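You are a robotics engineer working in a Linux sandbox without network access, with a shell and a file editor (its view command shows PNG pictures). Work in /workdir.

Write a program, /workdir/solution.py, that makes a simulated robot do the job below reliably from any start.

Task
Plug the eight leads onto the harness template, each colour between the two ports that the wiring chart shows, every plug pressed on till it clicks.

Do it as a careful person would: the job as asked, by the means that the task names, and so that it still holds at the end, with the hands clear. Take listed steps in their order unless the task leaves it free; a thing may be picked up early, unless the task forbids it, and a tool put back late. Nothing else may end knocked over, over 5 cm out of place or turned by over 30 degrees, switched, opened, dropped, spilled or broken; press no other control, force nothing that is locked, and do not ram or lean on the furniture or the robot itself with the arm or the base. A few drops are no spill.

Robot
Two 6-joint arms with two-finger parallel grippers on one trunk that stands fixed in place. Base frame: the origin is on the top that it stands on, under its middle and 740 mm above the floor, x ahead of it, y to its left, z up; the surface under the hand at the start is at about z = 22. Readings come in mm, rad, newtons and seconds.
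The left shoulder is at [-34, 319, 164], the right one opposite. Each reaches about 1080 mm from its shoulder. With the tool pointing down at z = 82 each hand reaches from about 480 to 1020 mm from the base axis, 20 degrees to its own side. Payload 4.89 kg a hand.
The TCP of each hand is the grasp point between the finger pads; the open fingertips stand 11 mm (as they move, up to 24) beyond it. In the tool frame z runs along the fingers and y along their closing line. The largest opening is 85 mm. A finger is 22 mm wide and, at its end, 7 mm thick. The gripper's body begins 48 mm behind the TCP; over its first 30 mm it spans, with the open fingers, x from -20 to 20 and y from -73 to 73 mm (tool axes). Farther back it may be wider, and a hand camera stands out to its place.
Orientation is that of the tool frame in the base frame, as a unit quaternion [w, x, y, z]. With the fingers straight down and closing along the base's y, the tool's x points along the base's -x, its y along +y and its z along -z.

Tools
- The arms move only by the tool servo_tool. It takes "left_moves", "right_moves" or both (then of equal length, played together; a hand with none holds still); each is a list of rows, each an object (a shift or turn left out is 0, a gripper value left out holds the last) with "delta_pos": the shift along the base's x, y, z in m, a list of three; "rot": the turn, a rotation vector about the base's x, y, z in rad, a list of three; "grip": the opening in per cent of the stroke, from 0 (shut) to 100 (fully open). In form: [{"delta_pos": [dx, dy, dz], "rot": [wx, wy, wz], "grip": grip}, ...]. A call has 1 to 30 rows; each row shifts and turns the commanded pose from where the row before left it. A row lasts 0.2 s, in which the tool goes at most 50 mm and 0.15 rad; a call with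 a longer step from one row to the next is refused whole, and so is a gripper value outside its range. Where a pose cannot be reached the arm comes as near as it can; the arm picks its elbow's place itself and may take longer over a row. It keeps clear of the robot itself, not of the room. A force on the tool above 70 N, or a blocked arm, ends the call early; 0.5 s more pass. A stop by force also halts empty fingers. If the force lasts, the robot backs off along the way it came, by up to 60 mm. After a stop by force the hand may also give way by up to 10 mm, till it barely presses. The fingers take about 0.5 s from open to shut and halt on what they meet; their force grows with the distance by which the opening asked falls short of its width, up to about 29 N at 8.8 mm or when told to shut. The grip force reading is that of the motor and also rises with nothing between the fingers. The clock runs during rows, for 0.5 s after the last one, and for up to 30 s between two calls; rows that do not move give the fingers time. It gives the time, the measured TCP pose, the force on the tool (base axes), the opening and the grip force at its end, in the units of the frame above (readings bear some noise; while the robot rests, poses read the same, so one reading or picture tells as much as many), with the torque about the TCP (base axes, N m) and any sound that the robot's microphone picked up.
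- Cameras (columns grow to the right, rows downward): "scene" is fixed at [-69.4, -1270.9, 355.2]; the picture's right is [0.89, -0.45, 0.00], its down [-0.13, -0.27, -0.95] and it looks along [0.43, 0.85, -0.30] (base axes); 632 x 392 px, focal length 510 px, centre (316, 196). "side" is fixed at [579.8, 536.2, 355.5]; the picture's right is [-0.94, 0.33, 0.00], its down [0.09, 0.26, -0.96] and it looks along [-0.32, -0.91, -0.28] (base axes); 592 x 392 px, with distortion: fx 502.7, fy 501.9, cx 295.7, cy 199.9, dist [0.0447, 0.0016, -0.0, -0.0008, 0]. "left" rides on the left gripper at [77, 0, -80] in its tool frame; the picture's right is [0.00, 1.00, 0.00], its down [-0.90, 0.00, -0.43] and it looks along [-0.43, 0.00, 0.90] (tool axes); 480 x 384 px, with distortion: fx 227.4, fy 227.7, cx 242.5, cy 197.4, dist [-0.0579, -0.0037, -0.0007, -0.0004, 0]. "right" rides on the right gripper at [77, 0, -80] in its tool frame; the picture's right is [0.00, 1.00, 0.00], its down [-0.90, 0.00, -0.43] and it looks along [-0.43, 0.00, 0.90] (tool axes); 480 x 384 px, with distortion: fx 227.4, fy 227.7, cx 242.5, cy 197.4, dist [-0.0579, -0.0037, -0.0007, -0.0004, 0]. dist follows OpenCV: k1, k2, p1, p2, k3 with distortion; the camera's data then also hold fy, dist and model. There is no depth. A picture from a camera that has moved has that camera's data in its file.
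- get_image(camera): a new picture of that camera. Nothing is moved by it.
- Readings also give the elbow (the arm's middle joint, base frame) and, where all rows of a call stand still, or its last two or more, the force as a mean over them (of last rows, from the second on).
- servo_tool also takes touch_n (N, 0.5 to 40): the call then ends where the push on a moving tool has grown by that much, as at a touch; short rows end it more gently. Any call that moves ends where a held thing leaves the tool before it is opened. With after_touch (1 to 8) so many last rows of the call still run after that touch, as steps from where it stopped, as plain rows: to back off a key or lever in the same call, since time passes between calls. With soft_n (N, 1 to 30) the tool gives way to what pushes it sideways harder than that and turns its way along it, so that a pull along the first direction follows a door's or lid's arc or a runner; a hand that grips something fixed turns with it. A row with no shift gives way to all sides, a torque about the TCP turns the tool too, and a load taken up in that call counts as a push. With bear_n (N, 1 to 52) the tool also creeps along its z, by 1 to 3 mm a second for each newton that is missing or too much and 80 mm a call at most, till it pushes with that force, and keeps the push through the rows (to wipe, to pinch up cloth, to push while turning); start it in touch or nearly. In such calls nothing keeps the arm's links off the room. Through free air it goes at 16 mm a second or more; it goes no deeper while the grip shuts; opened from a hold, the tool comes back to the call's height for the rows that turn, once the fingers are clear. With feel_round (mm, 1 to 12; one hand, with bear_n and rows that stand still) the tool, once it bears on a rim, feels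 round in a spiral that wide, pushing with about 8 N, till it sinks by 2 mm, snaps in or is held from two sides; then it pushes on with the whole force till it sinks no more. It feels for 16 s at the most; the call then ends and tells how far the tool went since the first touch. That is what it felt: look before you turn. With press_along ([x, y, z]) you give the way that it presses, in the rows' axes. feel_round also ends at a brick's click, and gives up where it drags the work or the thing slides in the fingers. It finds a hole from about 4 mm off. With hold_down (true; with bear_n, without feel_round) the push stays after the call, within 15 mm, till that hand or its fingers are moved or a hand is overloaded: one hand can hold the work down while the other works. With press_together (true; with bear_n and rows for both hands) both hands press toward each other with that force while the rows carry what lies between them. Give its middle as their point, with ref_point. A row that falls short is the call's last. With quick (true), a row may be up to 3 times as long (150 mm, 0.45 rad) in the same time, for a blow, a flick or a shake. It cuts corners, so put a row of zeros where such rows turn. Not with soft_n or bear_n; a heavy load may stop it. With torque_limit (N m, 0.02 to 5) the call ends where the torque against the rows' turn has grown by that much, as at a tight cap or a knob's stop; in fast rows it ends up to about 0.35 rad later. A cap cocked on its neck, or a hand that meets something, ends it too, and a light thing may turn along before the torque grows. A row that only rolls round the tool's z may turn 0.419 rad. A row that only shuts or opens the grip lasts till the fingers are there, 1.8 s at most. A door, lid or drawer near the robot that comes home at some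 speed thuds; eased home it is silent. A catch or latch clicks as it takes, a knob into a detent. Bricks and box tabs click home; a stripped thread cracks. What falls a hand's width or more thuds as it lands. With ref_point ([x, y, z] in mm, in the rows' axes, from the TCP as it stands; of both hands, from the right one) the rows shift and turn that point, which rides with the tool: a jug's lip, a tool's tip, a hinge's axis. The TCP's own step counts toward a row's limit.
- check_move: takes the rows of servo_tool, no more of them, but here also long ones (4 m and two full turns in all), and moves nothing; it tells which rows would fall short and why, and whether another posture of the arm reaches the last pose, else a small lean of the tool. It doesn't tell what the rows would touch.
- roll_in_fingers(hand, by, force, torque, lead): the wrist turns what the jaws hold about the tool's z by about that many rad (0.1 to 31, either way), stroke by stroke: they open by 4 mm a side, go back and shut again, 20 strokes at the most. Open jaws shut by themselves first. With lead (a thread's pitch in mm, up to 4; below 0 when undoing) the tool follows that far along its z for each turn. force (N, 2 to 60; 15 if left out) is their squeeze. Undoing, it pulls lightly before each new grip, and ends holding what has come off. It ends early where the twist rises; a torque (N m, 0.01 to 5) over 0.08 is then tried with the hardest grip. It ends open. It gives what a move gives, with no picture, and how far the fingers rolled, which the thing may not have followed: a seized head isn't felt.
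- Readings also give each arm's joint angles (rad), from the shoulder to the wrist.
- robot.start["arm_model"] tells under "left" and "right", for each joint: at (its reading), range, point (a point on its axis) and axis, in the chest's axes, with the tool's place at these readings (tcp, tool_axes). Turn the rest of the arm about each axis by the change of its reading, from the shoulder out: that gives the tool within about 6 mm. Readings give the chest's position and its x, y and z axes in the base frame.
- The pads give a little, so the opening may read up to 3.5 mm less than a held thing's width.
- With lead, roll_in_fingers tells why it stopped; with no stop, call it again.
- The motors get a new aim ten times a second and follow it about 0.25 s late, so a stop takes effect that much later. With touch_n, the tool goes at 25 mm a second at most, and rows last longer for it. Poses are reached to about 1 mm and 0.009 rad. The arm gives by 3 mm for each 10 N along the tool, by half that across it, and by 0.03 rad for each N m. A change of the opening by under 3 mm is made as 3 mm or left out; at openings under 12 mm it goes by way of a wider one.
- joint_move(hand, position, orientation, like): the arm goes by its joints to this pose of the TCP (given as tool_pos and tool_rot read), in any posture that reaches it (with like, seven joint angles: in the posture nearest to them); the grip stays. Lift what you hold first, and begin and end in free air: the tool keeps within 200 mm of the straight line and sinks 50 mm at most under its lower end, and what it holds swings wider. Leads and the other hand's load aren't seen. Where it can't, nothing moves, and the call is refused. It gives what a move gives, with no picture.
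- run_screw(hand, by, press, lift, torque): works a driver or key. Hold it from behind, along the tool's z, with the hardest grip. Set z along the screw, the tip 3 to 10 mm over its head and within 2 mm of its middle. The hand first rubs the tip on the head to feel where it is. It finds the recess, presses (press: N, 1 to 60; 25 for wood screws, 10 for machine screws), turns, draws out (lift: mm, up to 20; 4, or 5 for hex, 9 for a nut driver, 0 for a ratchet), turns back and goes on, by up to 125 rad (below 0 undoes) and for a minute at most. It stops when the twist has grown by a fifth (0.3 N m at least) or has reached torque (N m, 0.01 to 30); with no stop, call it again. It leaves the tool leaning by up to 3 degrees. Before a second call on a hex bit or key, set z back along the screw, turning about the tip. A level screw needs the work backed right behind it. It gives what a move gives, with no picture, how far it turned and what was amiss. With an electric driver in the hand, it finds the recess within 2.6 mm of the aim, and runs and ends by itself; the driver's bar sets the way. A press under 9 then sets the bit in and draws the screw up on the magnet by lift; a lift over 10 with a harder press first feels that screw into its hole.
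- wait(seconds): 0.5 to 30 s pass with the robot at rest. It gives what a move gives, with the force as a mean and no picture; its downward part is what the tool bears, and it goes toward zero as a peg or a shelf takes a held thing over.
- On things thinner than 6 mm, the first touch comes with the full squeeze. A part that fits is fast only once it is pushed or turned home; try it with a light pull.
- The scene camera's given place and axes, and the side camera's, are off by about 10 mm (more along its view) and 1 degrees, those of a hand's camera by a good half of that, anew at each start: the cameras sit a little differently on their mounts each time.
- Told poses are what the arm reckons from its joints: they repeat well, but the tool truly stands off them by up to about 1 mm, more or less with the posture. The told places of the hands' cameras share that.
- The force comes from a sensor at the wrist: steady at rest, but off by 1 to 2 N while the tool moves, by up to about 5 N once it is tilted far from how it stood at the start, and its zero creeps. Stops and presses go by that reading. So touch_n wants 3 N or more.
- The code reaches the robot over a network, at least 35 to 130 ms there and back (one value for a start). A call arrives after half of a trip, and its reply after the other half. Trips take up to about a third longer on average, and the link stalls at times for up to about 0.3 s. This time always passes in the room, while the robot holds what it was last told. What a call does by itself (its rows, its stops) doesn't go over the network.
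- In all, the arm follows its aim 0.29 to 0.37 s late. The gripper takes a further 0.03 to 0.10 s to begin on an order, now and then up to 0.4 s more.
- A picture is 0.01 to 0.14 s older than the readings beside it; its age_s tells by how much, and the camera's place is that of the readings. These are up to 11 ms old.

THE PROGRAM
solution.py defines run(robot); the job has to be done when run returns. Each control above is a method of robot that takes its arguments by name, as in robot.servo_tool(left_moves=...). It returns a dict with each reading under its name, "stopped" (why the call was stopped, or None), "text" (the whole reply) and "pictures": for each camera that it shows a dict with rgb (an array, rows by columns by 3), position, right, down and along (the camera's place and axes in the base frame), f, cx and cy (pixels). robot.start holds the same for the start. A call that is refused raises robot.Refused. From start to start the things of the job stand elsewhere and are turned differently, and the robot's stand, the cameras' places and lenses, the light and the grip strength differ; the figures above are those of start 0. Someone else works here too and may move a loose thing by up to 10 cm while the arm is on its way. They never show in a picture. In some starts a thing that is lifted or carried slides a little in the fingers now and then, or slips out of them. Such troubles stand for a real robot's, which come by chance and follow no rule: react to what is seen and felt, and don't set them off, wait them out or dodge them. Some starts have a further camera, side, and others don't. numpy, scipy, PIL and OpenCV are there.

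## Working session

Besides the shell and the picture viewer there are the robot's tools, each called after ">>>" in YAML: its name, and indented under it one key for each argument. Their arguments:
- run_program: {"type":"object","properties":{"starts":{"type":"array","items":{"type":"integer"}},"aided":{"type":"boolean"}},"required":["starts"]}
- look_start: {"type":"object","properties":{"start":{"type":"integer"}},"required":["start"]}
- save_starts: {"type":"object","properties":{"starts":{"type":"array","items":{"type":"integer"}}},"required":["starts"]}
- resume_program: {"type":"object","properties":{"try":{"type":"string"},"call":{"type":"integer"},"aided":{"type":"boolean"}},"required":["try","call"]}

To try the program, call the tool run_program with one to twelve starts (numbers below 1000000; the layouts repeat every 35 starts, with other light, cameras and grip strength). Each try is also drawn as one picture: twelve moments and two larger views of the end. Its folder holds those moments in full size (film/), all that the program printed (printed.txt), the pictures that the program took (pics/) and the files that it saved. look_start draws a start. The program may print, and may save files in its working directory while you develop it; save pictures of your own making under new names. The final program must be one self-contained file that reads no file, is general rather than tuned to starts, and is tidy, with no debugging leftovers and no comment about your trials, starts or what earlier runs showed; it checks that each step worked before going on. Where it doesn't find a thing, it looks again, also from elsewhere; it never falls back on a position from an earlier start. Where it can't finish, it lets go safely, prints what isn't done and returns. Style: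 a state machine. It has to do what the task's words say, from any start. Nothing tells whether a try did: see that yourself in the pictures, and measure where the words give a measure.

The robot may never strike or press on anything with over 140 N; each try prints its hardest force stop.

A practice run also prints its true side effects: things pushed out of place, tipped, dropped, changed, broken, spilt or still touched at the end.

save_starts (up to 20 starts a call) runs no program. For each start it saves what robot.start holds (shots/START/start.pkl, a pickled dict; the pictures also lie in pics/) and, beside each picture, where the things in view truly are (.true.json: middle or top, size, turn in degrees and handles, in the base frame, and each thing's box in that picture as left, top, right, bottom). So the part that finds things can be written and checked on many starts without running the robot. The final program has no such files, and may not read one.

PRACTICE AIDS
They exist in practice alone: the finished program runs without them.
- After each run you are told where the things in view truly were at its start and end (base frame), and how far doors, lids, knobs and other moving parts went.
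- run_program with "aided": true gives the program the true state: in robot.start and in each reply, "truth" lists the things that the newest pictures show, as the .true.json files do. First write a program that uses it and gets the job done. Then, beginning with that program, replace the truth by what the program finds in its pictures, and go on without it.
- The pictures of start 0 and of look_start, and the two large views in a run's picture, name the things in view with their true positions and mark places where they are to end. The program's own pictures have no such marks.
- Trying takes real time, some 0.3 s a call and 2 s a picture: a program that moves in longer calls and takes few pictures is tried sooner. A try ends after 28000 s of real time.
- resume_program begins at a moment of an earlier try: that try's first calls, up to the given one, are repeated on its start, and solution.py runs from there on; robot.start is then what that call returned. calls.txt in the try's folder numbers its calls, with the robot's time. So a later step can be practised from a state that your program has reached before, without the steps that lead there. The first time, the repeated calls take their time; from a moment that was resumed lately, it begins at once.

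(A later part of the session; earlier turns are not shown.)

```bash
cd /workdir/dev/parts; cat p5_look.py; cat ../xp.py ../harness.py ../final.py
```

```text
# ---------------------------------------------------------------- looking about

class Eyes:
    """Finds the template, the chart and the plugs, and keeps the room's maps up to date."""

    def __init__(self, hand):
        self.hand, self.room = hand, hand.room
        self.board = self.chart = self.wiring = None
        self.balance = np.ones(3, np.float32)
        shape = self.room.grid.shape[:2]
        self.bench, self.bare = np.zeros(shape, bool), np.zeros(shape, bool)
        self.cords = {colour: np.zeros(shape, bool) for colour in COLOURS}
        self.hints = {colour: np.zeros(shape, np.float32) for colour in COLOURS}
        self.loose = {colour: [] for colour in COLOURS}
        self.stations, self.references = [], []

    def look_from(self, pose, lowest=70.0):
        self.hand.travel(pose, opening=STROKE, lowest=lowest, rest=1)
        return self.hand.look()

    def vantage(self, targets, eyes, spread=25.0):
        """The pose, quickest to reach, that puts the camera at one of these places with the targets in view."""
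        hand, targets, eyes = self.hand, np.atleast_2d(targets), np.atleast_2d(eyes)
        bearing = hand.arm.bearing(targets.mean(0))
        turns = np.array(list(itertools.product(np.r_[hand.pose[3], bearing + np.arange(-150, 151, 15)],
                                                (-25, -12, 0, 6, 12, 25, 38, 50))))
        poses = np.hstack([np.repeat(eyes, len(turns), 0), np.tile(turns, (len(eyes), 1))])
        axes = tool_axes(poses)
        x, y, z = np.einsum("tni,nij->jtn", targets[:, None] - poses[:, :3], axes)
        depth, high = 0.9 * z - 0.43 * x, 0.9 * x + 0.43 * z
        poses[:, :3] -= axes @ CAMERA
        seen = (high - spread > -0.05 * depth) & (high + spread < 0.75 * depth) & (abs(y) + spread < 0.95 * depth)
        poses = poses[seen.all(0) & (poses[:, 2] > 30)]
        effort = np.linalg.norm(poses[:, :3] - hand.pose[:3], axis=1) + 5 * np.hypot(*(poses - hand.pose)[:, 3:].T)
        effort += 0.8 * abs(poses[:, 3] - bearing) + 2 * abs(poses[:, 4] - 15)
        clear = hand.margin(poses, STROKE) > 12 if len(poses) else np.zeros(0, bool)
        return poses[clear][effort[clear].argmin()] if clear.any() else None

    def find_board(self):
        """Finds the template, and from several views of it how the camera sits on the hand."""
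        hand = self.hand
        for x, y in ((380, -390), (380, -200), (380, -600), (480, -390), (330, -390)):
            first = self.look_from([x, y, 250, 0, 10], lowest=250)
            rough = spot_board(first)
            if rough is not None:
                break
        else:
            raise Stuck("the template is not in sight")
        self.room.put_board(rough)
        self.room.planes = [chart_solid(np.r_[on_board(rough, [OUTLINE[1] + 5, 0, 0])[:2], rough[3]])]
        pictures = [first.picture]
        for x, y, z, yaw, pitch in ((45, 0, 125, 0, 12), (10, -40, 85, 80, 5), (30, 0, 70, 0, 38), (10, 60, 85, -95, 5),
                                    (20, 40, 110, -150, -10)):
            pose = np.r_[on_board(rough, [x, y, z]), yaw + rough[3], pitch]
            if hand.margin(pose, STROKE)[0] > 8:
                pictures.append(self.look_from(pose).picture)
        fits = [fit_board(pictures, lambda x: (x[:4], x[4:]), np.r_[shifted(rough, first.axes @ shift), shift, 0, 0, 0],
                          lambda x: np.r_[x[4:7] / 20, (x[2] - BOARD_TOP) * 0.5], (12, 9, 7, 5, 3, 2, 1.5))
                for shift in itertools.product((-9, 0, 9), (-9, 0, 9), (0,))]
        x, share = max(fits, key=lambda fit: fit[1])
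        if share < 0.4:
            raise Stuck("the template's edges do not fit")
        self.board, hand.mount = x[:4], x[4:]
        self.room.put_board(self.board)
        around = box_grid((-200, 100, -260, 260), 4.0)
        outside = ~in_box(around, np.array(OUTLINE) * 1.15)
        around = on_board(self.board, around) * [1, 1, 0]
        views = [View(p, hand.mount) for p in pictures]
        tone = np.median(np.vstack([v.sample(around)[outside & v.shows(around)] for v in views]), 0)
        self.balance = (WOOD / tone).astype(np.float32)

    def board_views(self):
        """Views of the template's four quarters, from the same poses each time."""
        if self.stations:
            return [self.look_from(pose, lowest=110) for pose in self.stations]
        stations, views = [], []
        for x, y in ((60, -93), (-60, -93), (-60, 93), (60, 93)):
            middle = on_board(self.board, [x, y, 0])
            pose = self.vantage(middle, [middle + (dx, 0, 210) for dx in (0, -15)], spread=72)
            if pose is not None:
                stations.append(pose)
                views.append(self.look_from(pose, lowest=110))
        self.stations = stations
        return views

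    def stray(self, colour, seated):
        return find_stray(self.board_views(), self.references, self.balance, self.board, colour, seated)

    def find_wiring(self):
        near = np.r_[on_board(self.board, [OUTLINE[1] + 40, 0, 0])[:2], self.board[3]]
        views = []
        for x, y, z, yaw, pitch in ((90, 0, 250, -175, 25), (80, 60, 220, -165, 25), (80, -60, 220, -180, 25),
                                    (40, 0, 280, -175, 30)):
            pose = np.r_[on_board(self.board, [x, y, z]), yaw + self.board[3], pitch]
            if self.hand.margin(pose, STROKE)[0] > 10:
                views.append(self.look_from(pose))
                reading = read_chart(views, self.balance, near)
                if reading:
                    self.chart, self.wiring = reading
                    behind = level(self.board[3])
                    self.room.planes = [chart_solid(self.chart), [(-behind, -behind @ self.chart - CHART_DEPTH)]]
                    return
        raise Stuck("the chart cannot be read")

    def hidden(self, view, points):
        """Whether the template or the chart stands between the camera and points beside the template."""
        rise = (view.eye - points) / (view.eye[2] - points[..., 2:])
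        covered = np.zeros(points.shape[:-1], bool)
        for name in ("board", "parts"):
            top = self.room.layers[name][0]
            covered |= (self.room.beside(name, points + rise * (top - points[..., 2:])) < 1) & (points[..., 2] < top)
        return covered

    def scan(self, views):
        """Takes in from these views where the bench is bare, and where cords and loose plugs lie."""
        room, sightings = self.room, []
        nearest = np.full(self.bench.shape, np.inf)
        for view in views:
            corners = room.cells(view.eye + np.outer((-1.2, 1.2), (1, 1, 0)) * view.eye[2])
            part = tuple(slice(*ends) for ends in corners)
            flat = room.grid[part] + UP * 2
            rgb = cv2.GaussianBlur(view.rgb * self.balance, (0, 0), 0.6)
            ground = ground_of(rgb, 60 * view.focal[0] / view.eye[2])
            tint, shade = chroma(rgb), rgb[..., 0] / ground[..., 0]
            wood = (abs(tint[..., 0] + 4) < 25) & (abs(tint[..., 1]) < 11) & (shade > 0.74) & (shade < 1.3)
            wood &= rgb[..., 0] > 0.35 * np.percentile(rgb[:200, :, 0], 70)
            likes = np.dstack([likeness(rgb, ground, colour) for colour in COLOURS] + [wood]).astype(np.float32)
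            tinted = (view.sample(flat, rgb / ground) - 1) @ unit(CORD_TINTS).T
            away = np.linalg.norm((flat - view.eye)[..., :2], axis=-1) / view.eye[2]
            seen = view.shows(flat) & (away < 1.15) & ~self.hidden(view, flat)
            low, high = view.sample(flat, likes), view.sample(flat + UP * 9, likes)
            wood, best = np.zeros_like(self.bench), seen & (away < nearest[part])
            wood[part] = (low[..., -1] > 0.6) & seen
            self.bench |= wood
            nearest[part][best], self.bare[part][best] = away[best], wood[part][best]
            for k, colour in enumerate(COLOURS):
                self.cords[colour][part][best] = ((tinted.argmax(-1) == k) & (tinted[..., k] > 0.22))[best]
                self.hints[colour][part][best] = high[..., k][best]
                blobs = self.blobs(view, rgb, colour, flat[0, 0] + UP * 9, high[..., k] > 0.5, wood)
                sightings += [(doubt, colour, place) for doubt, place in blobs]
        for colour in COLOURS:
            kept = [p for p in self.loose[colour] if nearest[room.cells(p)] > 0.8]
            rivals = [p for other in HUES for p in self.loose[other] if colour not in HUES]
            for _, _, place in sorted((s for s in sightings if s[1] == colour), key=lambda s: s[0]):
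                if all(np.linalg.norm((place - p)[:2]) > gap for ps, gap in ((kept, 15), (rivals, 12)) for p in ps):
                    kept.append(place)
            self.loose[colour] = kept

    def blobs(self, view, rgb, colour, corner, mask, wood):
        """(doubt, place) of each plug-sized blob with bench around it, in a map that begins at that corner."""
        room, found = self.room, []
        count, _, stats, centres = cv2.connectedComponentsWithStats(
            cv2.morphologyEx(mask.astype(np.uint8), cv2.MORPH_OPEN, disc(3)))
        for stat, centre in zip(stats[1:], centres[1:]):
            place = corner + np.r_[centre[::-1], 0] * room.STEP
            away = np.linalg.norm((place - view.eye)[:2]) / view.eye[2]
            ring = place + level(np.arange(0, 360, 10.0)) * 22
            around = wood[room.cells(ring)].sum() / max((room.beside("board", ring) > 8).sum(), 12)
            if not (100 < stat[cv2.CC_STAT_AREA] * room.STEP ** 2 < 600 and stat[2:4].max() * room.STEP < 36
                    and away < 1.1 and around > 0.4 and view.shows(place + (ring - place) * 0.6).all()
                    and min(room.beside("board", place) - 2, room.beside("clutter", place) - 4) > 0):
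                continue
            tone = np.median(view.sample((place + (ring - place) * 0.15)[None], rgb)[0], 0)
            alike = np.linalg.norm(view.sample(ring[None], rgb)[0] - tone, axis=1) < 0.2 * np.linalg.norm(tone)
            if alike.mean() < 0.2 and could_be(tone, colour):
                found.append((away + 1 - around + 2 * alike.mean(), place))
        return found

    def hunches(self, colour, centre, reach):
        """The few places within reach where the bench shows most of a colour, be it no whole plug."""
        room, places = self.room, []
        allowed = (np.linalg.norm((room.grid - centre)[..., :2], axis=-1) < reach) & (room.layers["clutter"][1] > 4)
        allowed &= (room.layers["board"][1] > 0) & ((room.layers["loose"][1] > 2) | (colour in HUES))
        density = cv2.GaussianBlur(self.hints[colour] * allowed, (0, 0), 2.8)
        while len(places) < 3 and density.max() > 0.3:
            places.append(room.grid[np.unravel_index(density.argmax(), density.shape)] + UP * 11)
            density[np.linalg.norm((room.grid - places[-1])[..., :2], axis=-1) < 25] = 0
        return places

    def survey(self):
        """Looks over the bench all round the template."""
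        views = []
        for x, y in ((195, 325), (45, 315), (-105, 315), (10, 0), (-105, -315), (45, -315), (195, -335)):
            spot = on_board(self.board, [x, y, 0]) * [1, 1, 0]
            poses = [np.r_[spot + [dx, 0, 150], 0, pitch] for dx, pitch in ((0, 15), (30, 25), (60, 35))]
            views += [self.look_from(p, lowest=150) for p in [p for p in poses if self.hand.margin(p, STROKE)[0] > 10][:1]]
        room = self.room
        room.put("clutter", 50.0, np.zeros_like(self.bench))
        self.scan(views)
        top = cv2.morphologyEx(self.bench.astype(np.uint8), cv2.MORPH_OPEN, disc(16))
        past_edge = room.grid[..., 1] < np.percentile(room.grid[top > 0][:, 1], 1)
        room.put("edge", -100.0, past_edge)
        clutter = ~self.bench & ~past_edge & (room.layers["board"][1] > 30)
        clutter = cv2.morphologyEx(clutter.astype(np.uint8), cv2.MORPH_OPEN, disc(11))
        room.put("clutter", 50.0, clutter > 0)
        for places in self.loose.values():
            places[:] = [p for p in places if room.beside("clutter", p) > 6]

    def glance(self, places, spread=55.0):
        """Looks down on these places of the bench from as near as shows them all; gives the view, or None."""
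        middle = np.mean(places, 0) * [1, 1, 0]
        for height, aside in ((200, 0), (230, 0), (230, 40), (270, 40), (320, 80)):
            pose = self.vantage(places, middle + UP * height + aside * level(np.arange(0, 360, 45.0)), spread)
            if pose is not None:
                view = self.look_from(pose, lowest=100)
                self.scan([view])
                return view
        return None

    def wholeness(self, view, colour):
        """Near 1 if the cord runs unbroken from plug to plug, much less if another lies across it."""
        ends, step = np.array(self.loose[colour][:2]), 0.6
        low, high = ends.min(0) - 110, ends.max(0) + 110
        grid = box_grid((low[0], high[0], low[1], high[1]), step) + UP * 2
        rgb = cv2.GaussianBlur(view.sample(grid, view.rgb.astype(np.float32)) * self.balance, (0, 0), 0.8)
        others = [c for c in COLOURS if c != colour
                  and (c == "black" or any(in_box(p, (low[0] - 150, high[0] + 150, low[1], high[1])) for p in self.loose[c]))]
        share = cord_share(rgb / ground_of(rgb, 90) - 1, colour, others or ["white"])
        share[~view.shows(grid)] = 0
        unseen = self.hidden(view, grid) | (self.room.beside("board", grid) < 8)
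        ridge = (share > 0.35) & (share >= cv2.dilate(share, disc(1))) & ~unseen
        plugs = [np.linalg.norm(grid - view.at_height(view.project(p), 2.0), axis=-1) < 9 for p in ends]
        for floor in np.arange(1.4, 0.1, -0.05):
            _, parts = cv2.connectedComponents(((share > floor) | unseen | plugs[0] | plugs[1]).astype(np.uint8))
            if plugs[0].any() and set(parts[plugs[0]]) & set(parts[plugs[1]]):
                on_cord = ridge & np.isin(parts, parts[plugs[0]])
                return floor / np.median(share[on_cord]) if on_cord.any() else 1.0
        return 0.0

    def cord_toward(self, colour, place):
        """A point of the cord a hand's width from the plug at that place, or None."""
        _, parts = cv2.connectedComponents(cv2.dilate(self.cords[colour].astype(np.uint8), disc(2)))
        away = np.linalg.norm((self.room.grid - place)[..., :2], axis=-1)
        own = np.isin(parts, parts[self.cords[colour] & (away < 16)]) & (away > 45) & (away < 65)
        return np.median(self.room.grid[own], 0) if own.any() else None

    def bare_without(self, colour):
        def around(mask, cells):
            return cv2.dilate(mask.astype(np.uint8), disc(cells)) > 0
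        others = np.any([self.cords[c] for c in COLOURS if c not in (colour, "black")], 0)
        open_bench = (self.room.layers["clutter"][1] > 10) & (self.room.layers["board"][1] > 10)
        return self.bare | around(self.cords[colour], 8) & ~around(others, 1) & open_bench

    def lifted(self, colour):
        """Takes a lead off the maps of the bench."""
        self.bare, self.loose[colour] = self.bare_without(colour), []
        self.cords[colour][:] = self.hints[colour][:] = False

    def elbow_room(self, colour):
        """For each cell, how far the bench is bare around it once that lead is gone."""
        taken = ~self.bare_without(colour)
        return self.room.distances(cv2.morphologyEx(taken.astype(np.uint8), cv2.MORPH_OPEN, disc(1)) > 0)

    def examine(self, colour, place):
        """Looks at a plug from three sides and gives how it lies, or None if there is none."""
        views, first = [], heading(self.hand.pose[:3] - place)
        for third in range(3):
            eyes = np.array([place + r * (level(first + 120.0 * third + a) * np.sin(t) + UP * np.cos(t))
                             for a in (0, -25, 25) for t in np.radians((36, 27)) for r in (150, 185)])
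            ground = place * [1, 1, 0] + UP * 3
            open_view = [self.room.gap(ground + unit(e - ground) * np.arange(8, 140, 6.0)[:, None], ("loose",)).min() > 6
                         for e in eyes]
            for choice in (eyes[open_view], place + (eyes - place) * [0.25, 0.25, 1.15]):
                pose = self.vantage(place, choice) if len(choice) else None
                if pose is not None:
                    views.append(self.look_from(pose, lowest=min(pose[2], self.hand.pose[2])))
                    break
        fits = []
        for with_metal in (False, True):
            plug = fit_plug(views, self.balance, place, colour, with_metal)
            fits += [plug] if plug and plug.match > 0.45 else []
            if fits and fits[0].match > 0.75:
                break
        return max(fits, key=lambda fit: fit.match, default=None)
import os; os.environ['OMP_NUM_THREADS']=os.environ['OPENBLAS_NUM_THREADS']='1'
import sys; sys.path.insert(0,'/workdir/dev')
import numpy as np, pickle, core, harness, re
from core import *
WIRING=dict(red=('battery','preamp 9v'),black=('jack','preamp out'),orange=('preamp in','volume out'),purple=('tone','volume t'),green=('switch out','volume in'),blue=('bridge','switch b'),yellow=('middle','switch m'),white=('neck','switch n'))
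def revive(R,run,n,shut=True):
    """a Job as it stood at call n of that run"""
    d='/workdir/runs/'+run.replace('_','_start'); L=pickle.load(open(d+'/log.pkl','rb')); s=int(run.split('_')[1])
    R.start=dict(R.start); st=pickle.load(open(f'/workdir/shots/{s%35}/start.pkl','rb'))
    for k in ('arm_model','chest position'): R.start.setdefault(k,st[k])
    J=Job(R); H,E=J.hand,J.eyes
    E.board,H.mount,E.balance=[e for e in L if e[0]=='cal'][0][2]
    E.bench,E.bare,loose,clutter,E.chart=[e for e in L if e[0]=='survey'][0][2]
    H.room.put_board(E.board); H.room.put('clutter',50.,clutter); b=level(E.board[3]); H.room.planes=[chart_solid(E.chart),[(-b,-b@E.chart-CHART_DEPTH)]]
    H.room.put('edge',-100.,H.room.grid[...,1]<-850); E.wiring=WIRING
    J.leads=[Lead(c,{m:on_board(E.board,[*PORTS[m],4]) for m in ms}) for c,ms in WIRING.items()]; by={l.colour:l for l in J.leads}
    k=0; last=None
    for l in open(d+'/trace.txt'):
        if l[0].isdigit(): k=int(l.split()[0])
        if k>n: break
        if l.startswith('# plan') and ' port ' in l: last=float(re.search(r'yaw (\S+)',l)[1])+float(re.search(r'stub (\S+)',l)[1])
        if l.startswith('# options'): c,sd=re.match(r'(\w+)([+-]1)',l.split()[2]).groups(); by[c].side=int(sd)
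        if l.startswith('# seated'): w=l.split(); by[w[2]].seated[' '.join(w[3:])]=last
    E.loose={c:([] if by[c].seated else list(p)) for c,p in loose.items()}
    pl=[e for e in L if e[0]=='plan' and e[1]<=n][-1][2]; J.lead=by[pl[0]]; J.plan=pl[3]; J.resume=State.CHOOSE
    if shut: H.opening=0.0
    J.map_things(); return J
import pickle,time,sys,traceback,numpy as np
np.set_printoptions(suppress=True,precision=1,linewidth=220)
def desc(f):
    hd=lambda v:np.degrees(np.arctan2(v[1],v[0]))
    return 'none' if f is None else '%s t%.0f top%.0f stub%.0f/%.0f m%.2f %s'%(f.middle,f.tilt,hd(f.axis),hd(f.stub),np.degrees(np.arcsin(f.stub[2])),f.match,getattr(f,'results',[])[:3])
LIMIT=5400
class Proxy:
    def __init__(s,robot):
        s._r=robot; s.t0=time.time(); s.start=robot.start; s.Refused=robot.Refused; s.n=0; s.log=[]; s.truth=robot.start.get('truth'); s.clock=0; s.f=open('trace.txt','w'); s.last=robot.start
    def __getattr__(s,name):
        def call(**k):
            if time.time()-s.t0>LIMIT or s.n>1800: raise RuntimeError('watchdog')
            s.n+=1; r=getattr(s._r,name)(**k); s.clock=r.get('clock',s.clock)
            if name=='get_image':
                s.truth=r.get('truth'); d=r['pictures'][k['camera']]; d['call']=s.n; d['cam']=k['camera']
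                s.log.append(('pic',s.n,{a:b for a,b in d.items() if a!='rgb'},s.truth,{a:b for a,b in s.last.items() if a.startswith('right')}))
                print(s.n,'pic',file=s.f,flush=True)
            elif 'right_tool_pos' in r:
                s.last=r
                extra=[l[:300] for l in r['text'].split('\n') if not l.startswith(('left','right','chest','clock','stopped'))]
                print(s.n,r['clock'],len(k.get('right_moves',[])),{a:b for a,b in k.items() if 'moves' not in a} or '',r['right_tool_pos'],'F',r.get('right_mean force',r['right_contact_force']),'M',r['right_moment'],'op',r['right_opening'],r['right_grasp_force'],(r['stopped'] or '').replace('the force on the tool changed by as much as was asked','TOUCH').split('; the commanded')[0],extra or '',file=s.f,flush=True)
            return r
        return call
    def note(s,*a,show=False):
        t=' '.join(str(round(float(x),2)) if isinstance(x,(float,np.floating)) else str(x) for x in a)
        print('#',t,file=s.f,flush=True)
        if show: print(t,flush=True)
        if a[0]=='!!' or a[:2]==('==','CHOOSE'): s.save()
    def trouble(s,*a): s.note('!!',*a,str(sys.exc_info()[1])[:150])
    def keep(s,tag,obj): s.log.append((tag,s.n,obj))
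    def pics(s,n=1): return [e[1] for e in s.log if e[0]=='pic'][-n:]
    def exam(s,c,p,f):
        if f is not None: f.patches=None; f.results=[(round(r[0]),round(r[1].tilt)) for r in sorted(f.results,key=lambda r:r[0])]
        s.keep('exam',(c,p,s.pics(3),f)); s.note('exam',c,p,desc(f))
    def plan(s,j):
        g,p=j.grasp,j.plan; s.keep('plan',(j.lead.colour,p.plug,g,p))
        s.note('plan',j.lead.colour,'grasp',g.pose,'op',g.opening,'beta',g.pitch,'stub',g.stub,'cost',g.cost,*(('port',p.port,'yaw',p.yaw,'astray',(p.yaw+g.stub-j.lead.stub_wish(p.port)+180)%360-180,'cost',p.cost,'spot',p.spot) if p.port else ('aside',p.pose,p.cost)))
    def snap(s,tag,j):
        j.hand.look(); s.keep('snap',(tag,j.lead and j.lead.colour,s.n,j.grasp,j.plan)); s.note('snap',tag,s.n)
    def plugs(s,c): return [t for t in s.truth or [] if t['name']==c+' plug']
    def save(s): pickle.dump(s.log,open('log.pkl','wb'))
def guarded(fn):
    def run(robot):
        R=Proxy(robot); t0=time.time(); c0=time.process_time()
        try: fn(R)
        except Exception: 
            t=traceback.format_exc(); print(t[-700:]); print(t,file=R.f,flush=True)
        R.note('real',round(time.time()-t0),'cpu',round(time.process_time()-c0),'sim',R.clock); R.save()
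    return run
def loadlog(run):
    import cv2
    L=pickle.load(open(run+'/log.pkl','rb'))
    import glob,os
    files=sorted((f for f in glob.glob(run+'/pics/*_right.png') if int(os.path.basename(f).split('_')[0])>0),key=lambda f:int(os.path.basename(f).split('_')[0]))
    ents=[e for e in L if e[0]=='pic' and e[2]['cam']=='right']
    files=files[len(files)-len(ents):] if len(files)>len(ents) else files
    idx={e[1]:(e,f) for e,f in zip(ents,files)}
    class Pics(dict):
        order=[e[1] for e in ents]
        def __missing__(s,n):
            e,f=idx[n]; d=dict(e[2]); d['rgb']=cv2.imread(f)[:,:,::-1].copy(); d['truth']=e[3]; d['state']=e[4]; d['file']=f; s[n]=d; return d
    return L,Pics()
def park(R):
    d=(np.array([400,400,380])-R.start['left_tool_pos'])/1000; n=int(np.linalg.norm(d)/.048)+1
    return R.servo_tool(left_moves=[{'delta_pos':list(d/n)}]*n)
import build
text=''.join(l for l in build.source().splitlines(True) if not l.rstrip().endswith('#D'))
open('/workdir/dev/final_solution.py','w').write(text)
```

```bash
cd /workdir/dev; cat st1.py; python st1.py 018; python st1.py 017
```

```text
import re,sys,glob,collections
run=sys.argv[1]; only=sys.argv[2:]
for f in sorted(glob.glob(f'../runs/{run}_start*/trace.txt')):
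    if only and f.split('start')[1].split('/')[0] not in only: continue
    groups=[]; cur=None; n=0; bad=False
    for l in open(f):
        if l[0]!='#':
            if l.split() and l.split()[0].isdigit(): n=int(l.split()[0])
            if groups and 'passed its limit' in l: groups[-1].append('!!!FORCE'+re.search(r'limit at (\d+)',l)[1]+f'@{n}')
            if groups and 'pop' in l: groups[-1].append(f'!POP@{n}')
            continue
        l=l[2:].strip(); w=l.split()
        if w[0]=='==' and w[1]=='LOCATE' and w[2]!=cur: cur=w[2]; groups.append([f'{cur}@{n}'])
        if not groups:
            if w[0]=='!!': print(l)
            continue
        out=groups[-1]
        if w[0]=='exam':
            m=re.search(r' t(\d+) top(\S+) stub(\S+)/(\S+) m(\S+)',l)
            out.append('-' if not m else 'S' if int(m[1])<25 else 'H' if int(m[1])>150 else f'L{m[4]}' if 65<int(m[1])<115 else f'T{m[1]}')
        elif w[0]=='plan': out.append('[%s%s]'%(re.search(r'beta (\S+)',l)[1].split('.')[0],'' if 'port' in l else 'x' if 'op 36' in l else 'a'))
        elif w[0]=='layout': out.append('LAY' if w[1:3]==['1','6'] else 'LAY(%s,%s)'%(w[1],w[2]))
        elif w[0]=='seated': out.append('OK')
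        elif w[0]=='stray': out.append('y'+w[2])
        elif w[0]=='!!': out.append('!'+w[1][:4]+':'+w[-1][:7]+f'@{n}')
    print('==',f.split('/')[2],n)
    for g in groups:
        if any(x[0]=='!' for x in g) or len(g)>13: print('  ',' '.join(g[:60]))
== 018_start38 671
   red@37 S S [15] LAY(8,[array([198.7,) !PRES:click@72
   yellow@125 S [15] LAY(8,[]) OK y0.24 H - H [55x] y0.23 L44 - [66a] !PICK:down@213 L-9 [66a] y0.22 S [-0] OK
   red@398 y0.7 L36 [66a] y0.7 [0x] !PICK:empty@440 S [0] LAY(8,[]) OK S [-15] OK
== 018_start42 1280
   blue@41 S S [45] LAY(8,[array([) !LAY_:caught@63 S S [0x] !PICK:down@85 S S [-20a] !PICK:caught@108 S [-0] LAY(8,[]) !LAY_:caught@128 L67 S [66a] S [-0] LAY(8,[]) !LAY_:caught@177 L-76 S [66a] !PICK:fingers@202
   yellow@207 S [-0] LAY(8,[]) OK L41 L43 L38 L43 y0.69 [0x] !PICK:empty@294 L43 L39 L36 L40 y0.71 [0x] !PICK:empty@349 L37 L41 L37 L40 y0.69 [-20x] !PICK:empty@404 L41 L37 L36 L40 y0.71 [20x] !PICK:empty@459 L38 L37 L37 L38 y0.71 [-20x] !PICK:empty@514 L37 L40 L37 L40 y0.7 [20x] !PICK:empty@569 L38 L40 L37 L41 y0.69 [0x] !PICK:empty@625 L36 L41 L36 L39 y0.68 [0x]
   white@894 L43 L53 [66a] S [0] LAY(8,[]) OK L8 [66a] !SET_:caught@960 L-1 [66a] L0 [66a] !SET_:caught@999 L-0 [66a] !SET_:caught@1019 L0 [66a] S [15] OK
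   blue@1212 y0.7 S [-0] LAY(8,[]) !LAY_:caught@1234 y0.68 S [-0] LAY(8,[]) !LAY_:caught@1263
== 018_start46 1176
   purple@195 L-1 S [0] LAY(8,[]) OK L3 [0x] L3 [66a] L-11 [66a] L-12 [66a] L-11 [66a] L-10 [66a] L-12 [66a] L-16 [66a] L-13 [66a] L-11 [66a] L-12 [66a] L-7 [66a] L-13 [66a] L-8 [66a] L-14 [66a]
   orange@589 S [-0] LAY(8,[]) OK L-2 [66a] L1 [66a] L-2 [66a] L-2 [66a] L5 [0x] !!!FORCE70@705 !PICK:me@705 L-10 [66a] L-6 [66a] L-6 [66a] L-14 [66a] L-14 [66a] L-3 [66a] L-6 [66a] L2 [66a] S [-15] !PRES:click@904
   green@981 L-3 S [0] LAY(8,[]) OK S [-0] !PICK:fingers@1035 T62 [0x] L-29 [66a] S [-0] !PICK:fingers@1089 L-39 [0x] L82 [60] OK
== 018_start47 1559
   blue@41 L-21 L-13 [66a] S [0] LAY(8,[]) OK y0.38 L-27 [35a] !PICK:one@116 L29 [66a] S [-0] !!!FORCE111@173 !!!FORCE70@180 !PRES:click@181 y0.83 [0x] !SET_:caught@204 L-5 [0x] L79 [60] !PLUG:pin@259 !SET_:way@260 y0.79 [0x] !PICK:one@277 y0.84 [0x] !SET_:one@297 S [-0] !PICK:caught@313 L69 [-25] !!!FORCE70@381 !PRES:click@382 y0.8 [0x] L78 [55a] L81 [0x]
   green@590 S [-0] LAY(8,[]) OK L18 [0x] L17 [66a] L3 [66a] !PICK:fingers@666 T64 [66a] !PICK:empty@681 L-16 [66a] S [0] OK
   black@739 S [15] LAY(8,[]) !LAY_:caught@751 !!!FORCE94@758 !LOCA:m@758 !POP@761
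   white@801 y0.84 [0x] L-13 [0x] L-17 [0x] L-15 [0x] L-16 [66a] L-18 [66a] !PICK:empty@912 L-21 [66a] S [-0] OK
   black@977 y0.41 L-11 S - !SEAR:short@1025 L-8 S [0x] - - T139 - - - [60x] y0.27 S [0] LAY(8,[]) OK L-16 [0x] L-15 [66a] !SET_:caught@1179 L-11 [66a] L31 [0x] L33 [66a] !PICK:down@1231 L36 [0x] L42 [66a] L52 [0x] L42 [66a] L72 [50a] !PICK:down@1320 L29 [66a] L18 [66a]
== 018_start51 996
   blue@41 S S [0] LAY(7,[array([) OK L0 [0x] L-4 [0x] L-8 [0x] L-3 [0x] L-4 [-20x] L-4 [0x] L-2 [-20x] L0 [0x] L-5 [0x] L-5 [0x] L-2 [0x] L-0 [0x] L-3 [0x] L-3 [0x] L-2 [0x]
   green@568 S [0] LAY(8,[]) OK L13 [66a] L48 [66a] !PICK:empty@634 L38 [66a] S [-0] OK
   yellow@686 L-2 L-3 [66a] L0 S [-0] LAY(8,[]) OK y0.76 [0x] !SET_:caught@766 y0.79 [0x] !SET_:caught@788 y0.81 [20x] S [15] OK
   purple@895 S [-0] LAY(8,[]) OK L50 [66a] !SET_:caught@937 L2 [66a] S [15] OK
== 018_start52 637
   green@337 S [-0] LAY(7,[]) OK L36 [66a] !PICK:down@371 L30 [66a] L20 [66a] T25 [0x] S [-0] OK
== 017_start35 937
   red@346 L23 L42 [0x] L86 L14 [55a] L43 L33 [0x] L17 L43 [0x] L-13 L76 [60x] L-15 L71 [0x] y0.59 L36 [0x] L-17 L-12 [-35] LAY !PLUG:pin@572 L5 L-21 [-30] LAY OK L-12 [55x] S [-15] !PICK:empty@649 S [-0] OK
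== 017_start37 732
   white@149 S [-0] LAY OK L48 [-25] !PICK:fingers@185 L17 [55x] !PICK:fingers@201 L9 [55x] S [-15] OK
   yellow@525 S [0] LAY OK y0.19 H - [55x] S [0] !BRIN:caught@599 y0.2 H - - [55x] !SET_:caught@642 T25 [-0x] !PICK:empty@657 y0.2 L72 [50a] S [-15] OK
== 017_start38 959
   red@37 S S [-15] LAY !LAY_:caught@57 L3 S [-0] LAY !LAY_:caught@85 L-2 S [0] LAY !LAY_:caught@111 L-2 S [-15] LAY(0.5,6) !LAY_:caught@137 L1 S [0] LAY !LAY_:caught@163
   white@169 S [0] LAY OK L76 [50a] !PICK:down@202 L39 [50x] S [-15] OK
   yellow@259 S [0] LAY OK y0.2 H - H [55x] L70 [50a] T30 [-0x] !PICK:empty@354 L30 [0x] L27 [55x] !PICK:empty@386 L21 [55x] !PICK:empty@400 L25 [-35x] !PICK:empty@414 L20 [50x] !PICK:empty@428 L24 [55x] !PICK:empty@442 L20 [50x] !PICK:empty@456 L16 [50x] !PICK:empty@470 L25 [50x] !PICK:empty@484 L18 [55x] !PICK:empty@498 L15 [20x] L8 [0x]
   blue@547 S [0] LAY OK S [0] !PICK:down@580 S [-30] OK
   red@676 T123 S [0] LAY !LAY_:caught@696
   red@835 L-7 S [-0] LAY(0.8,3) !LAY_:caught@855 L-8 S [15] LAY !LAY_:caught@881
== 017_start40 1287
   yellow@150 S [0] LAY OK L42 [55x] !PICK:down@191 L42 [-30x] !PICK:empty@205 L41 [0x] L56 [0x] L61 [55a] !PICK:down@257 L47 [50x] !PICK:fingers@273 L51 [50x] L51 [60x] L40 [0x] L32 [60] !PICK:fingers@348 L20 [0x] L15 [0x] L11 [0x] L9 [0x] L5 [0x]
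   blue@446 L9 S [0] LAY OK y0.31 - - - - - - y0.42 !SEAR:at@550 y0.41 - - - y0.41 !SEAR:at@601
   orange@734 L80 L89 - - [-20x] !PICK:empty@775 y0.11 L-10 [0x] !SET_:caught@802 y0.1 L12 [60x] y0.11 S [15] LAY OK L36 [50x] S [0] OK
   blue@993 y0.44 - y0.63 [0x] !PICK:empty@1032 y0.34 - - y0.5 [0x] !PICK:empty@1081 y0.6 [0x] !PICK:empty@1096 y0.54 S [-15] !PICK:fingers@1119 L-18 [35a] !PICK:empty@1133 L-17 L-17 L-19 L-17 L-18 [-35a] !PICK:empty@1185 L-20 [20a] !SET_:caught@1205 L-49 [0x] L-19 [55x] S [-0] OK
== 017_start42 963
   blue@41 S S [45] LAY !LAY_:caught@61 L-65 S [35a] S [-0] LAY !LAY_:caught@107 y0.7 [20x] !PICK:empty@126 S [15] LAY !LAY_:caught@144 y0.66 [0x] !PICK:empty@163 L-68 L-16 [0x] !PICK:down@182 S L-9 [0x] !PICK:caught@204
   yellow@212 S [-15] !LAY_:out@225 S [-0] !LAY_:out@245 S [-0] !LAY_:out@265 S [-15] !LAY_:out@285 S [-0] !LAY_:out@304 S [-0] !LAY_:out@323
   purple@424 S [0] LAY OK L11 [0x] L8 [0x] L20 [60x] S [-15] OK
   white@619 L42 L51 [0x] L41 L78 [0x] L33 L50 [60x] S [0] LAY OK S [-15] OK
   blue@922 L-16 L34 [55] LAY(1,5) !LAY_:caught@945
== 017_start46 1142
   white@33 S [0] LAY OK L9 [50x] !PICK:down@74 L9 [50x] !PICK:down@87 L9 [0x] L20 [-30x] S [-15] OK
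   purple@290 S [0] LAY OK L5 [0x] L4 [0x] L3 [60x] L1 [0x] L3 [60x] L-1 [50] !PLUG:empty@441 y0.78 [20x] !PICK:down@454 y0.78 [20x] !SET_:caught@472 L-15 [60] !PRES:click@502 y0.81 [-20x] !PICK:empty@516 y0.81 [20x] L-7 [0x] L-15 [60] !PRES:click@584 y0.8 [-20x] !PICK:down@597 y0.8 [20x] !PICK:down@610
   orange@665 L1 S [0] LAY OK L-5 [-35x] !PICK:down@705 L-6 [60x] L9 [0x] L12 [60x] L2 [0x] L11 [55x] L9 [60] !BRIN:one@820 L-5 [20x] L9 [55] !PLUG:empty@865 y0.84 [0x] !PICK:caught@881 !SET_:caught@883 y0.85 [0x] !PICK:caught@900 L-13 [55] !PLUG:pin@943 !SET_:caught@946
   green@1007 S [0] LAY OK S [-0] !PICK:fingers@1053 L88 [60] !PICK:fingers@1069 L-22 [60a] S [0] !PICK:fingers@1105 T48 [-15] OK
== 017_start47 1801
   blue@41 L-21 L-13 [55x] S [0] LAY OK S [-15x] S [-0] !BRIN:caught@134 S [0] !BRIN:caught@155 T32 [-0x] !PICK:empty@173 y0.84 [0x] S [-15] !PRES:click@229 y0.81 [0x] !SET_:caught@247 L-15 [60x] !SET_:caught@266 L-16 [55x] !SET_:caught@286 L-22 [45x] L-16 [0x] !SET_:caught@325 L-7 [55] !PLUG:pin@357 !SET_:caught@361
   white@419 S [15] LAY OK L12 [50x] !PICK:caught@456 L9 [-30x] S [-15] OK
   green@513 y0.11 !SEAR:at@537
   black@540 S [15] LAY !LAY_:caught@552 - S - [15] LAY OK S [-15] OK
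   orange@617 S [-0] LAY !!!FORCE70@648 !PRES:me@648
   yellow@651 - - - y0.0 !SEAR:at@691
   orange@762 y0.75 [0x] !PICK:caught@777 !SET_:caught@779 y0.74 [0x] !PICK:caught@797 !SET_:caught@799 y0.73 [0x] !PICK:caught@818 !SET_:caught@820 y0.61 [0x] !PICK:caught@839 !SET_:caught@841 y0.77 [0x] !PICK:caught@860 !SET_:caught@862 y0.77 [20x] !PICK:caught@880 !POP@882 !SET_:caught@882
   green@943 y0.11 y0.13 !SEAR:at@973
   yellow@976 y0.0 - - - y0.0 !SEAR:at@1024
   green@1027 y0.14 y0.13 !SEAR:at@1057
   yellow@1060 y0.0 - - - y0.0 !SEAR:at@1108
   green@1111 y0.14 y0.13 !SEAR:at@1141
   yellow@1144 y0.0 - - - y0.0 !SEAR:at@1192
   green@1195 y0.13 y0.13 !SEAR:at@1225
   yellow@1228 y0.0 - - - y0.0 !SEAR:at@1276
   green@1279 y0.14 y0.14 !SEAR:at@1309
   yellow@1312 y0.0 - - - y0.0 !SEAR:at@1360
   green@1363 y0.13 y0.14 !SEAR:at@1393
   yellow@1396 y0.0 - - - y0.0 !SEAR:at@1444
   green@1447 y0.13 y0.14 !SEAR:at@1477
   yellow@1480 y0.0 - - - y0.0 !SEAR:at@1529
   green@1532 y0.12 y0.13 !SEAR:at@1562
   yellow@1565 y0.0 - - - y0.0 !SEAR:at@1613
   green@1616 y0.12 y0.13 !SEAR:at@1646
   yellow@1649 y0.0 - - - y0.0 !SEAR:at@1697
   green@1700 y0.13 y0.13 !SEAR:at@1730
   yellow@1733 y0.0 - - - y0.0 !SEAR:at@1781
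== 017_start49 923
   red@39 S [0] LAY OK L47 [0x] L43 [55x] L71 [60a] L61 [60a] S [-15] !PRES:short@191 y0.8 [20x] !PICK:caught@207 !SET_:caught@209 y0.81 [-20x] !PICK:caught@225 !SET_:caught@227 y0.66 [20x] L74 [50] !PLUG:pin@279 S [-15] OK
   yellow@531 L-1 L1 [50x] L0 L2 [50x] L2 L1 [50x] L1 L2 [50x] !PICK:one@628 L2 L3 [50x] S [15] LAY OK L10 [55x] !PICK:down@702 L10 [0x] L12 [60x] S [-0] OK
== 017_start51 1349
   red@39 L-8 S [20a] L-14 S [-15] LAY !!!FORCE70@109 !PRES:me@109 y0.78 [0x] !PICK:down@124 y0.79 [0x] !PICK:down@139 y0.79 [20x] !PICK:down@154 y0.78 [-20x] !PICK:caught@172 !SET_:caught@174 y0.78 [-20x] !PICK:down@190
   green@321 S [0] LAY !!!FORCE99@363 !PRES:me@363
   red@368 y0.79 [20x] !PICK:down@378
   green@383 y0.09 L8 [60x] y0.12 T25 [-0] LAY OK y0.21 H [55x] y0.2 H [55x] y0.23 - y0.22 !SEAR:at@586 y0.22 H [55x] L30 [50x] S [-0] OK
   red@691 y0.79 [0x] !PICK:caught@706 !SET_:caught@708
   red@776 S [-0] LAY !LAY_:caught@790 !SET_:one@793
   yellow@889 L-1 L-8 [60x] L-27 [-35x] !PICK:empty@928 y0.0 L-21 [50x] L-19 H [50x] y0.0 L-23 [0x] y0.0 S [0] !PICK:fingers@1037 L-19 H [0x] y0.0 S [-0] !PICK:fingers@1085 L-12 H [0x] y0.0 L5 [50] LAY !PLUG:empty@1149
   yellow@1154 y0.68 [0x] !PICK:caught@1169 y0.34 S [-0] LAY !PRES:click@1212
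   yellow@1217 y0.78 [0x] !PICK:caught@1233
== 017_start52 988
   red@37 S [15] LAY OK S [-30] !PRES:short@103 y0.8 [20x] !PICK:caught@119 !SET_:caught@121 y0.81 [-20x] S [-15] !PRES:short@181 y0.8 [-20x] !PICK:caught@197 L14 [-30x] !PICK:empty@216 L-7 [50x] S [-15] !PRES:short@283 y0.8 [-20x] !SET_:caught@301 L83 [-25] !PRES:click@331 y0.8 [20x] !PICK:caught@347 !SET_:caught@349 y0.81 [-20x] !PICK:caught@365 !SET_:caught@367
   white@483 S [0] LAY !PRES:click@509
   white@514 y0.83 [0x] !!!FORCE127@527 y0.83 [0x] L-10 L14 [50x] S [-0] LAY OK S [-15] OK
   yellow@653 L-17 L-17 [50x] L-10 S [-0] LAY OK y0.33 H [55x] L33 [50x] !PICK:fingers@760 L14 [-30x] S [-0] OK
== 017_start53 687
   yellow@344 S [0] LAY OK L8 [60x] !PICK:way@383 L13 [0x] L-13 [55x] !PICK:empty@416 L7 [55x] y0.2 S [0] OK
== 017_start54 887
   white@37 S [-0] LAY !PRES:click@78
   green@381 S [0] !LAY_:out@394 S [-0] !LAY_:out@413 S [-0] !LAY_:out@432 S [-0] LAY OK S [0] OK
   yellow@539 S [0] !LAY_:out@552 y0.01 S [-0] !LAY_:out@580 y0.0 S [-0] !LAY_:out@608 L-5 S [50x] S [-0] LAY OK L11 [0x] L10 [0x] L12 [50x] !PICK:fingers@722 L9 [50x] S [0] OK
   white@771 y0.73 [0x] !!!FORCE70@785 S [-0] LAY OK L78 [50a] !PICK:down@827 L38 [50x] S [-15] OK
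```

```bash
cd /workdir/dev; cat parts/p2_colour.py | sed -n 60,272p
```

```text
    own, shares, misfits = CORD_TINTS[COLOURS.index(colour)], [], []
    for other in others:
        pair = np.array([own, CORD_TINTS[COLOURS.index(other)]])
        second = np.maximum(change @ np.linalg.pinv(pair)[:, 1:], 0)
        first = np.maximum((change - second * pair[1]) @ own / (own @ own), 0)
        shares.append(first)
        misfits.append(np.linalg.norm(change - first[..., None] * own - second * pair[1], axis=-1) + 0.03 * first)
    return np.take_along_axis(np.array(shares), np.argmin(misfits, 0)[None], 0)[0]


def ground_of(rgb, span):
    """The image with everything narrower than about half the span (pixels) taken out."""
    step = max(int(span / 15), 1)
    small = np.clip(rgb[::step, ::step] * 0.7, 1, 255).astype(np.uint8)
    smooth = cv2.medianBlur(small, 15).astype(np.float32) / 0.7
    return cv2.resize(smooth, rgb.shape[1::-1], interpolation=cv2.INTER_LINEAR)


# ---------------------------------------------------------------- plugs in pictures

@dataclass
class Plug:
    """A plug's place: the middle of its body, and its axes (stub, sideways, mouth to top)."""
    middle: np.ndarray
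    axes: np.ndarray
    match: float = 1.0

    @property
    def stub(self):
        return self.axes[:, 0]

    @property
    def axis(self):
        return self.axes[:, 2]

    @property
    def tilt(self):
        return np.degrees(np.arccos(np.clip(self.axis[2], -1, 1)))

    def at(self, height):
        return self.middle + self.axis * (height - BODY_MIDDLE)


def plug_axes(stub, axis):
    side = unit(np.cross(axis, stub))
    return np.stack([np.cross(side, axis), side, axis], -1)


class Patch:
    """A view redrawn as if aimed straight at one point, for comparing it with a plug's outline."""
    STEP, HALF = 0.8, 26

    def __init__(self, view, balance, point, colour):
        self.eye, self.range = view.eye, np.linalg.norm(point - view.eye)
        self.along = unit(point - view.eye)
        right = unit(np.cross(view.axes[:, 1], self.along))
        self.across = np.stack([right, np.cross(self.along, right)], -1)
        wide = np.moveaxis(np.mgrid[-45:46, -45:46][::-1], 0, -1) * self.STEP
        points = point + wide @ self.across.T
        rgb = view.sample(points, view.rgb.astype(np.float32)) * balance
        rgb = cv2.GaussianBlur(rgb, (0, 0), 0.6)
        ground = ground_of(rgb, 75)
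        inner = (slice(45 - self.HALF, 46 + self.HALF),) * 2
        self.rgb, self.points, self.grid = rgb[inner], points[inner], wide[inner].astype(np.float32)
        body = likeness(rgb, ground, colour, close=True)[inner].astype(np.float32)
        self.body = cv2.morphologyEx(body, cv2.MORPH_CLOSE, disc(1.5))
        along, astray = toward(chroma(self.rgb), GREY)
        along -= np.clip(toward(chroma(ground[inner]), GREY)[0], 0, 0.5)
        shiny = ramp(self.rgb[..., 2] / ground[inner][..., 2], 1.0, 1.5)
        self.metal = np.maximum(ramp(along, 0.15, 0.6) * (colour != "black"), shiny)
        self.metal = (self.metal * ramp(astray, 0.6, 0.3) * (1 - self.body)).astype(np.float32)
        self.valid = view.shows(self.points)
        self.near = self.valid & (np.linalg.norm(self.grid, axis=-1) < 20.5)
        self.colour = colour

    def blob_ray(self, with_metal):
        """The ray through the plug-sized blob nearest to the patch's middle, or None."""
        solid = cv2.GaussianBlur((self.body + with_metal * self.metal) * self.valid, (0, 0), 1.0) > 0.45
        solid = cv2.morphologyEx(solid.astype(np.uint8), cv2.MORPH_CLOSE, disc(2))
        count, _, stats, centres = cv2.connectedComponentsWithStats(
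            cv2.morphologyEx(solid, cv2.MORPH_OPEN, disc(5)))
        centres = [(centres[i] - self.HALF) * self.STEP for i in range(1, count)
                   if stats[i, cv2.CC_STAT_AREA] * self.STEP ** 2 < 620]
        if not centres:
            return None
        return unit(self.along * self.range + self.across @ min(centres, key=np.linalg.norm))

    def _flat(self, points):
        scale = self.range / ((points - self.eye) @ self.along)[:, None]
        return ((points - self.eye) @ self.across * scale).astype(np.float32), scale.astype(np.float32)

    def _cylinder(self, grid, start, end, radius):
        """Distance of the grid's points from the outlines of cylinders."""
        (a, scale_a), (b, scale_b) = self._flat(start), self._flat(end)
        length = np.linalg.norm(b - a, axis=1, keepdims=True) + 1e-6
        way = (b - a + 1e-6) / np.linalg.norm(b - a + 1e-6, axis=1, keepdims=True)
        normal = way[:, ::-1] * np.float32([-1, 1])
        s = way @ grid.T - (way * a).sum(1, keepdims=True)
        t = abs(normal @ grid.T - (normal * a).sum(1, keepdims=True))
        width = radius * (scale_a + (scale_b - scale_a) * np.clip(s / length, 0, 1))
        distance = np.maximum(t - width, np.maximum(-s, s - length))
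        for centre, offset, r in ((start, s, radius * scale_a), (end, s - length, radius * scale_b)):
            facing = abs((unit(end - start) * unit(centre - self.eye)).sum(1, keepdims=True))
            minor = r * np.maximum(facing, 0.08).astype(np.float32)
            p, q = offset / minor, t / r
            g = np.sqrt(p * p + q * q) + 1e-6
            rim = (g - 1) * g / (np.sqrt((p / minor) ** 2 + (q / r) ** 2) + 1e-7)
            distance = np.minimum(distance, np.maximum(rim, t - r))
        return distance

    def outline(self, middles, axes, swell, keep):
        """What share of each kept pixel plugs' coloured parts, their collars and their lit parts would cover."""
        grid, stub, axis = self.grid[keep], axes[:, :, 0], axes[:, :, 2]
        mouth = middles - axis * BODY_MIDDLE
        shoulder, root, top = (mouth + axis * height for height in (COLLAR_HEIGHT, STUB_HEIGHT, HEIGHT))

        def cover(*cylinder):
            return np.clip(0.5 + (np.float32(swell)[:, None] - self._cylinder(grid, *cylinder)) / 2.0, 0, 1)
        body, collar = cover(shoulder, top, RADIUS), cover(mouth, shoulder, COLLAR_RADIUS)
        neck = np.maximum(cover(root, root + stub * STUB_REACH, STUB_RADIUS),
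                          cover(root, root + stub * (STUB_REACH + 4), CORD_RADIUS))
        coloured = lit = np.maximum(body, neck)
        if self.colour == "white":
            ridge, upright = 4 * unit(UP - axis * axis[:, 2:]), ramp(axis[:, 2:], 0.5, 0.8)
            lit = (upright * cover(top - axis * 0.2, top, RADIUS)
                   + ramp(abs(axis[:, 2:]), 0.8, 0.5) * cover(shoulder + axis + ridge, top - axis + ridge, 4.5))
            lit = np.maximum(lit, 0.6 * neck * (1 - body))
        mouth_first = ((axis * unit(middles - self.eye)).sum(1) > 0)[:, None]
        in_front = np.where(mouth_first, 1 - collar, 1)
        return coloured * in_front, np.where(mouth_first, collar, collar * (1 - coloured)), lit * in_front

    def misfit(self, middles, axes, swell, sparse=False):
        keep = self.near & (np.indices(self.near.shape) % 2 == 0).all(0) if sparse else self.near
        coloured, collar, lit = self.outline(middles, axes, swell, keep)
        body, metal = self.body[keep], self.metal[keep]
        shaded = (coloured - lit) * (0.15 + 0.6 * body)
        if self.colour not in HUES:
            lit = lit + shaded + collar * (0.15 + 0.5 * body)
        return np.concatenate([lit - body, 0.6 * (0.6 * collar - metal) * (1 - (shaded > 0) * coloured)], 1)


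def lowest_point(middles, axes):
    rise = axes[..., 2, 2]
    lean = np.sqrt(np.maximum(1 - rise * rise, 0) + 1e-4)
    body = -abs(rise) * (HEIGHT - BODY_MIDDLE) - lean * RADIUS
    stub = axes[..., 2, 0] * STUB_REACH + rise * (STUB_HEIGHT - BODY_MIDDLE) - CORD_RADIUS
    return middles[..., 2] + np.min([body, stub, -rise * BODY_MIDDLE - lean * COLLAR_RADIUS], 0)


def descend(residuals, start, steps, rounds=14):
    """Damped least squares for a function that takes many guesses at once; gives (cost, guess)."""
    x, damping = np.array(start, float), 0.05
    cost = np.inf
    for _ in range(rounds):
        r = residuals(np.vstack([x, x + np.diag(steps)])).astype(float)
        slope = r[1:] - r[0]
        normal = slope @ slope.T
        tries = [x - steps * np.linalg.solve(normal + (d * np.diag(normal).mean() + 1e-9) * np.eye(len(x)),
                                             slope @ r[0]) * gain
                 for d, gain in ((damping * 0.1, 2.0), (damping * 0.1, 1.0), (damping, 1.0), (damping * 20, 1.0))]
        costs = (residuals(np.array(tries)).astype(float) ** 2).sum(1)
        cost = r[0] @ r[0]
        if costs.min() > cost - 0.02:
            break
        x, cost = tries[costs.argmin()], costs.min()
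    return cost, x


def fit_plug(views, balance, guess, colour, with_metal):
    """The plug on the bench that best explains the views near a guessed place, or None."""
    for _ in range(2):
        patches = [Patch(v, balance, guess, colour) for v in views]
        rays = [(p.eye, p.blob_ray(with_metal)) for p in patches]
        rays = [(eye, np.eye(3) - np.outer(r, r)) for eye, r in rays if r is not None]
        if len(rays) < 2:
            return None
        guess = np.linalg.solve(sum(m for _, m in rays) + 0.003 * np.eye(3),
                                sum(m @ eye for eye, m in rays) + 0.003 * guess)
    patches = [Patch(v, balance, guess, colour) for v in views]
    tones = np.vstack([p.rgb[p.valid & (p.body > 0.5) & (np.linalg.norm(p.grid, axis=-1) < 10)] for p in patches])
    if not len(tones) or colour != "black" and not could_be(np.median(tones, 0), colour):
        return None
    turns = level(np.arange(0, 360, 15.0))
    families = [[plug_axes(t, UP) for t in turns], [plug_axes(t, -UP) for t in turns],
                [plug_axes(np.cross(UP, t) * np.cos(r) + UP * np.sin(r), t)
                 for t in turns for r in np.radians([-15, 40, 90, 140, 195])]]
    results = []
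    for family, keep in zip(families, (1, 1, 4)):
        family = np.array(family)
        middles, swell = np.tile(guess, (len(family), 1)), np.zeros(len(family))
        costs = sum((p.misfit(middles, family, swell, True) ** 2).sum(1) for p in patches)
        seeds = []
        for axes in family[np.argsort(costs)]:
            if len(seeds) < keep and all(np.trace(axes.T @ s) < 2.0 for s in seeds):
                seeds.append(axes)
        if keep > 1:
            seeds.append(seeds[0] * [1, -1, -1])
        for seed in seeds:
            def residuals(x, seed=seed):
                axes = Rotation.from_rotvec(x[:, 3:6]).as_matrix() @ seed
                rest = lowest_point(x[:, :3], axes)
                askew = axes[:, 2:, 2] * axes[:, :2, 2]
                priors = np.column_stack([x[:, 6] * 2, 3 * np.minimum(rest, 0) + 7 * np.tanh(np.maximum(rest, 0) / 4),
                                          7 * askew / np.hypot(0.1, np.linalg.norm(askew, axis=1, keepdims=True))])
                return np.hstack([p.misfit(x[:, :3], axes, x[:, 6]) for p in patches] + [priors])
            cost, x = descend(residuals, np.r_[guess, np.zeros(4)], np.r_[[0.2] * 3, [0.025] * 3, 0.1])
            results.append((cost, Plug(x[:3], Rotation.from_rotvec(x[3:6]).as_matrix() @ seed)))
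    cost, plug = min(results, key=lambda r: r[0])
    blank = sum((p.body ** 2 + (0.6 * p.metal) ** 2)[p.near].sum() for p in patches)
    plug.match = 1 - cost / (blank + 1e-6)
    plug.results, plug.patches = results, patches  #D
    return plug
```

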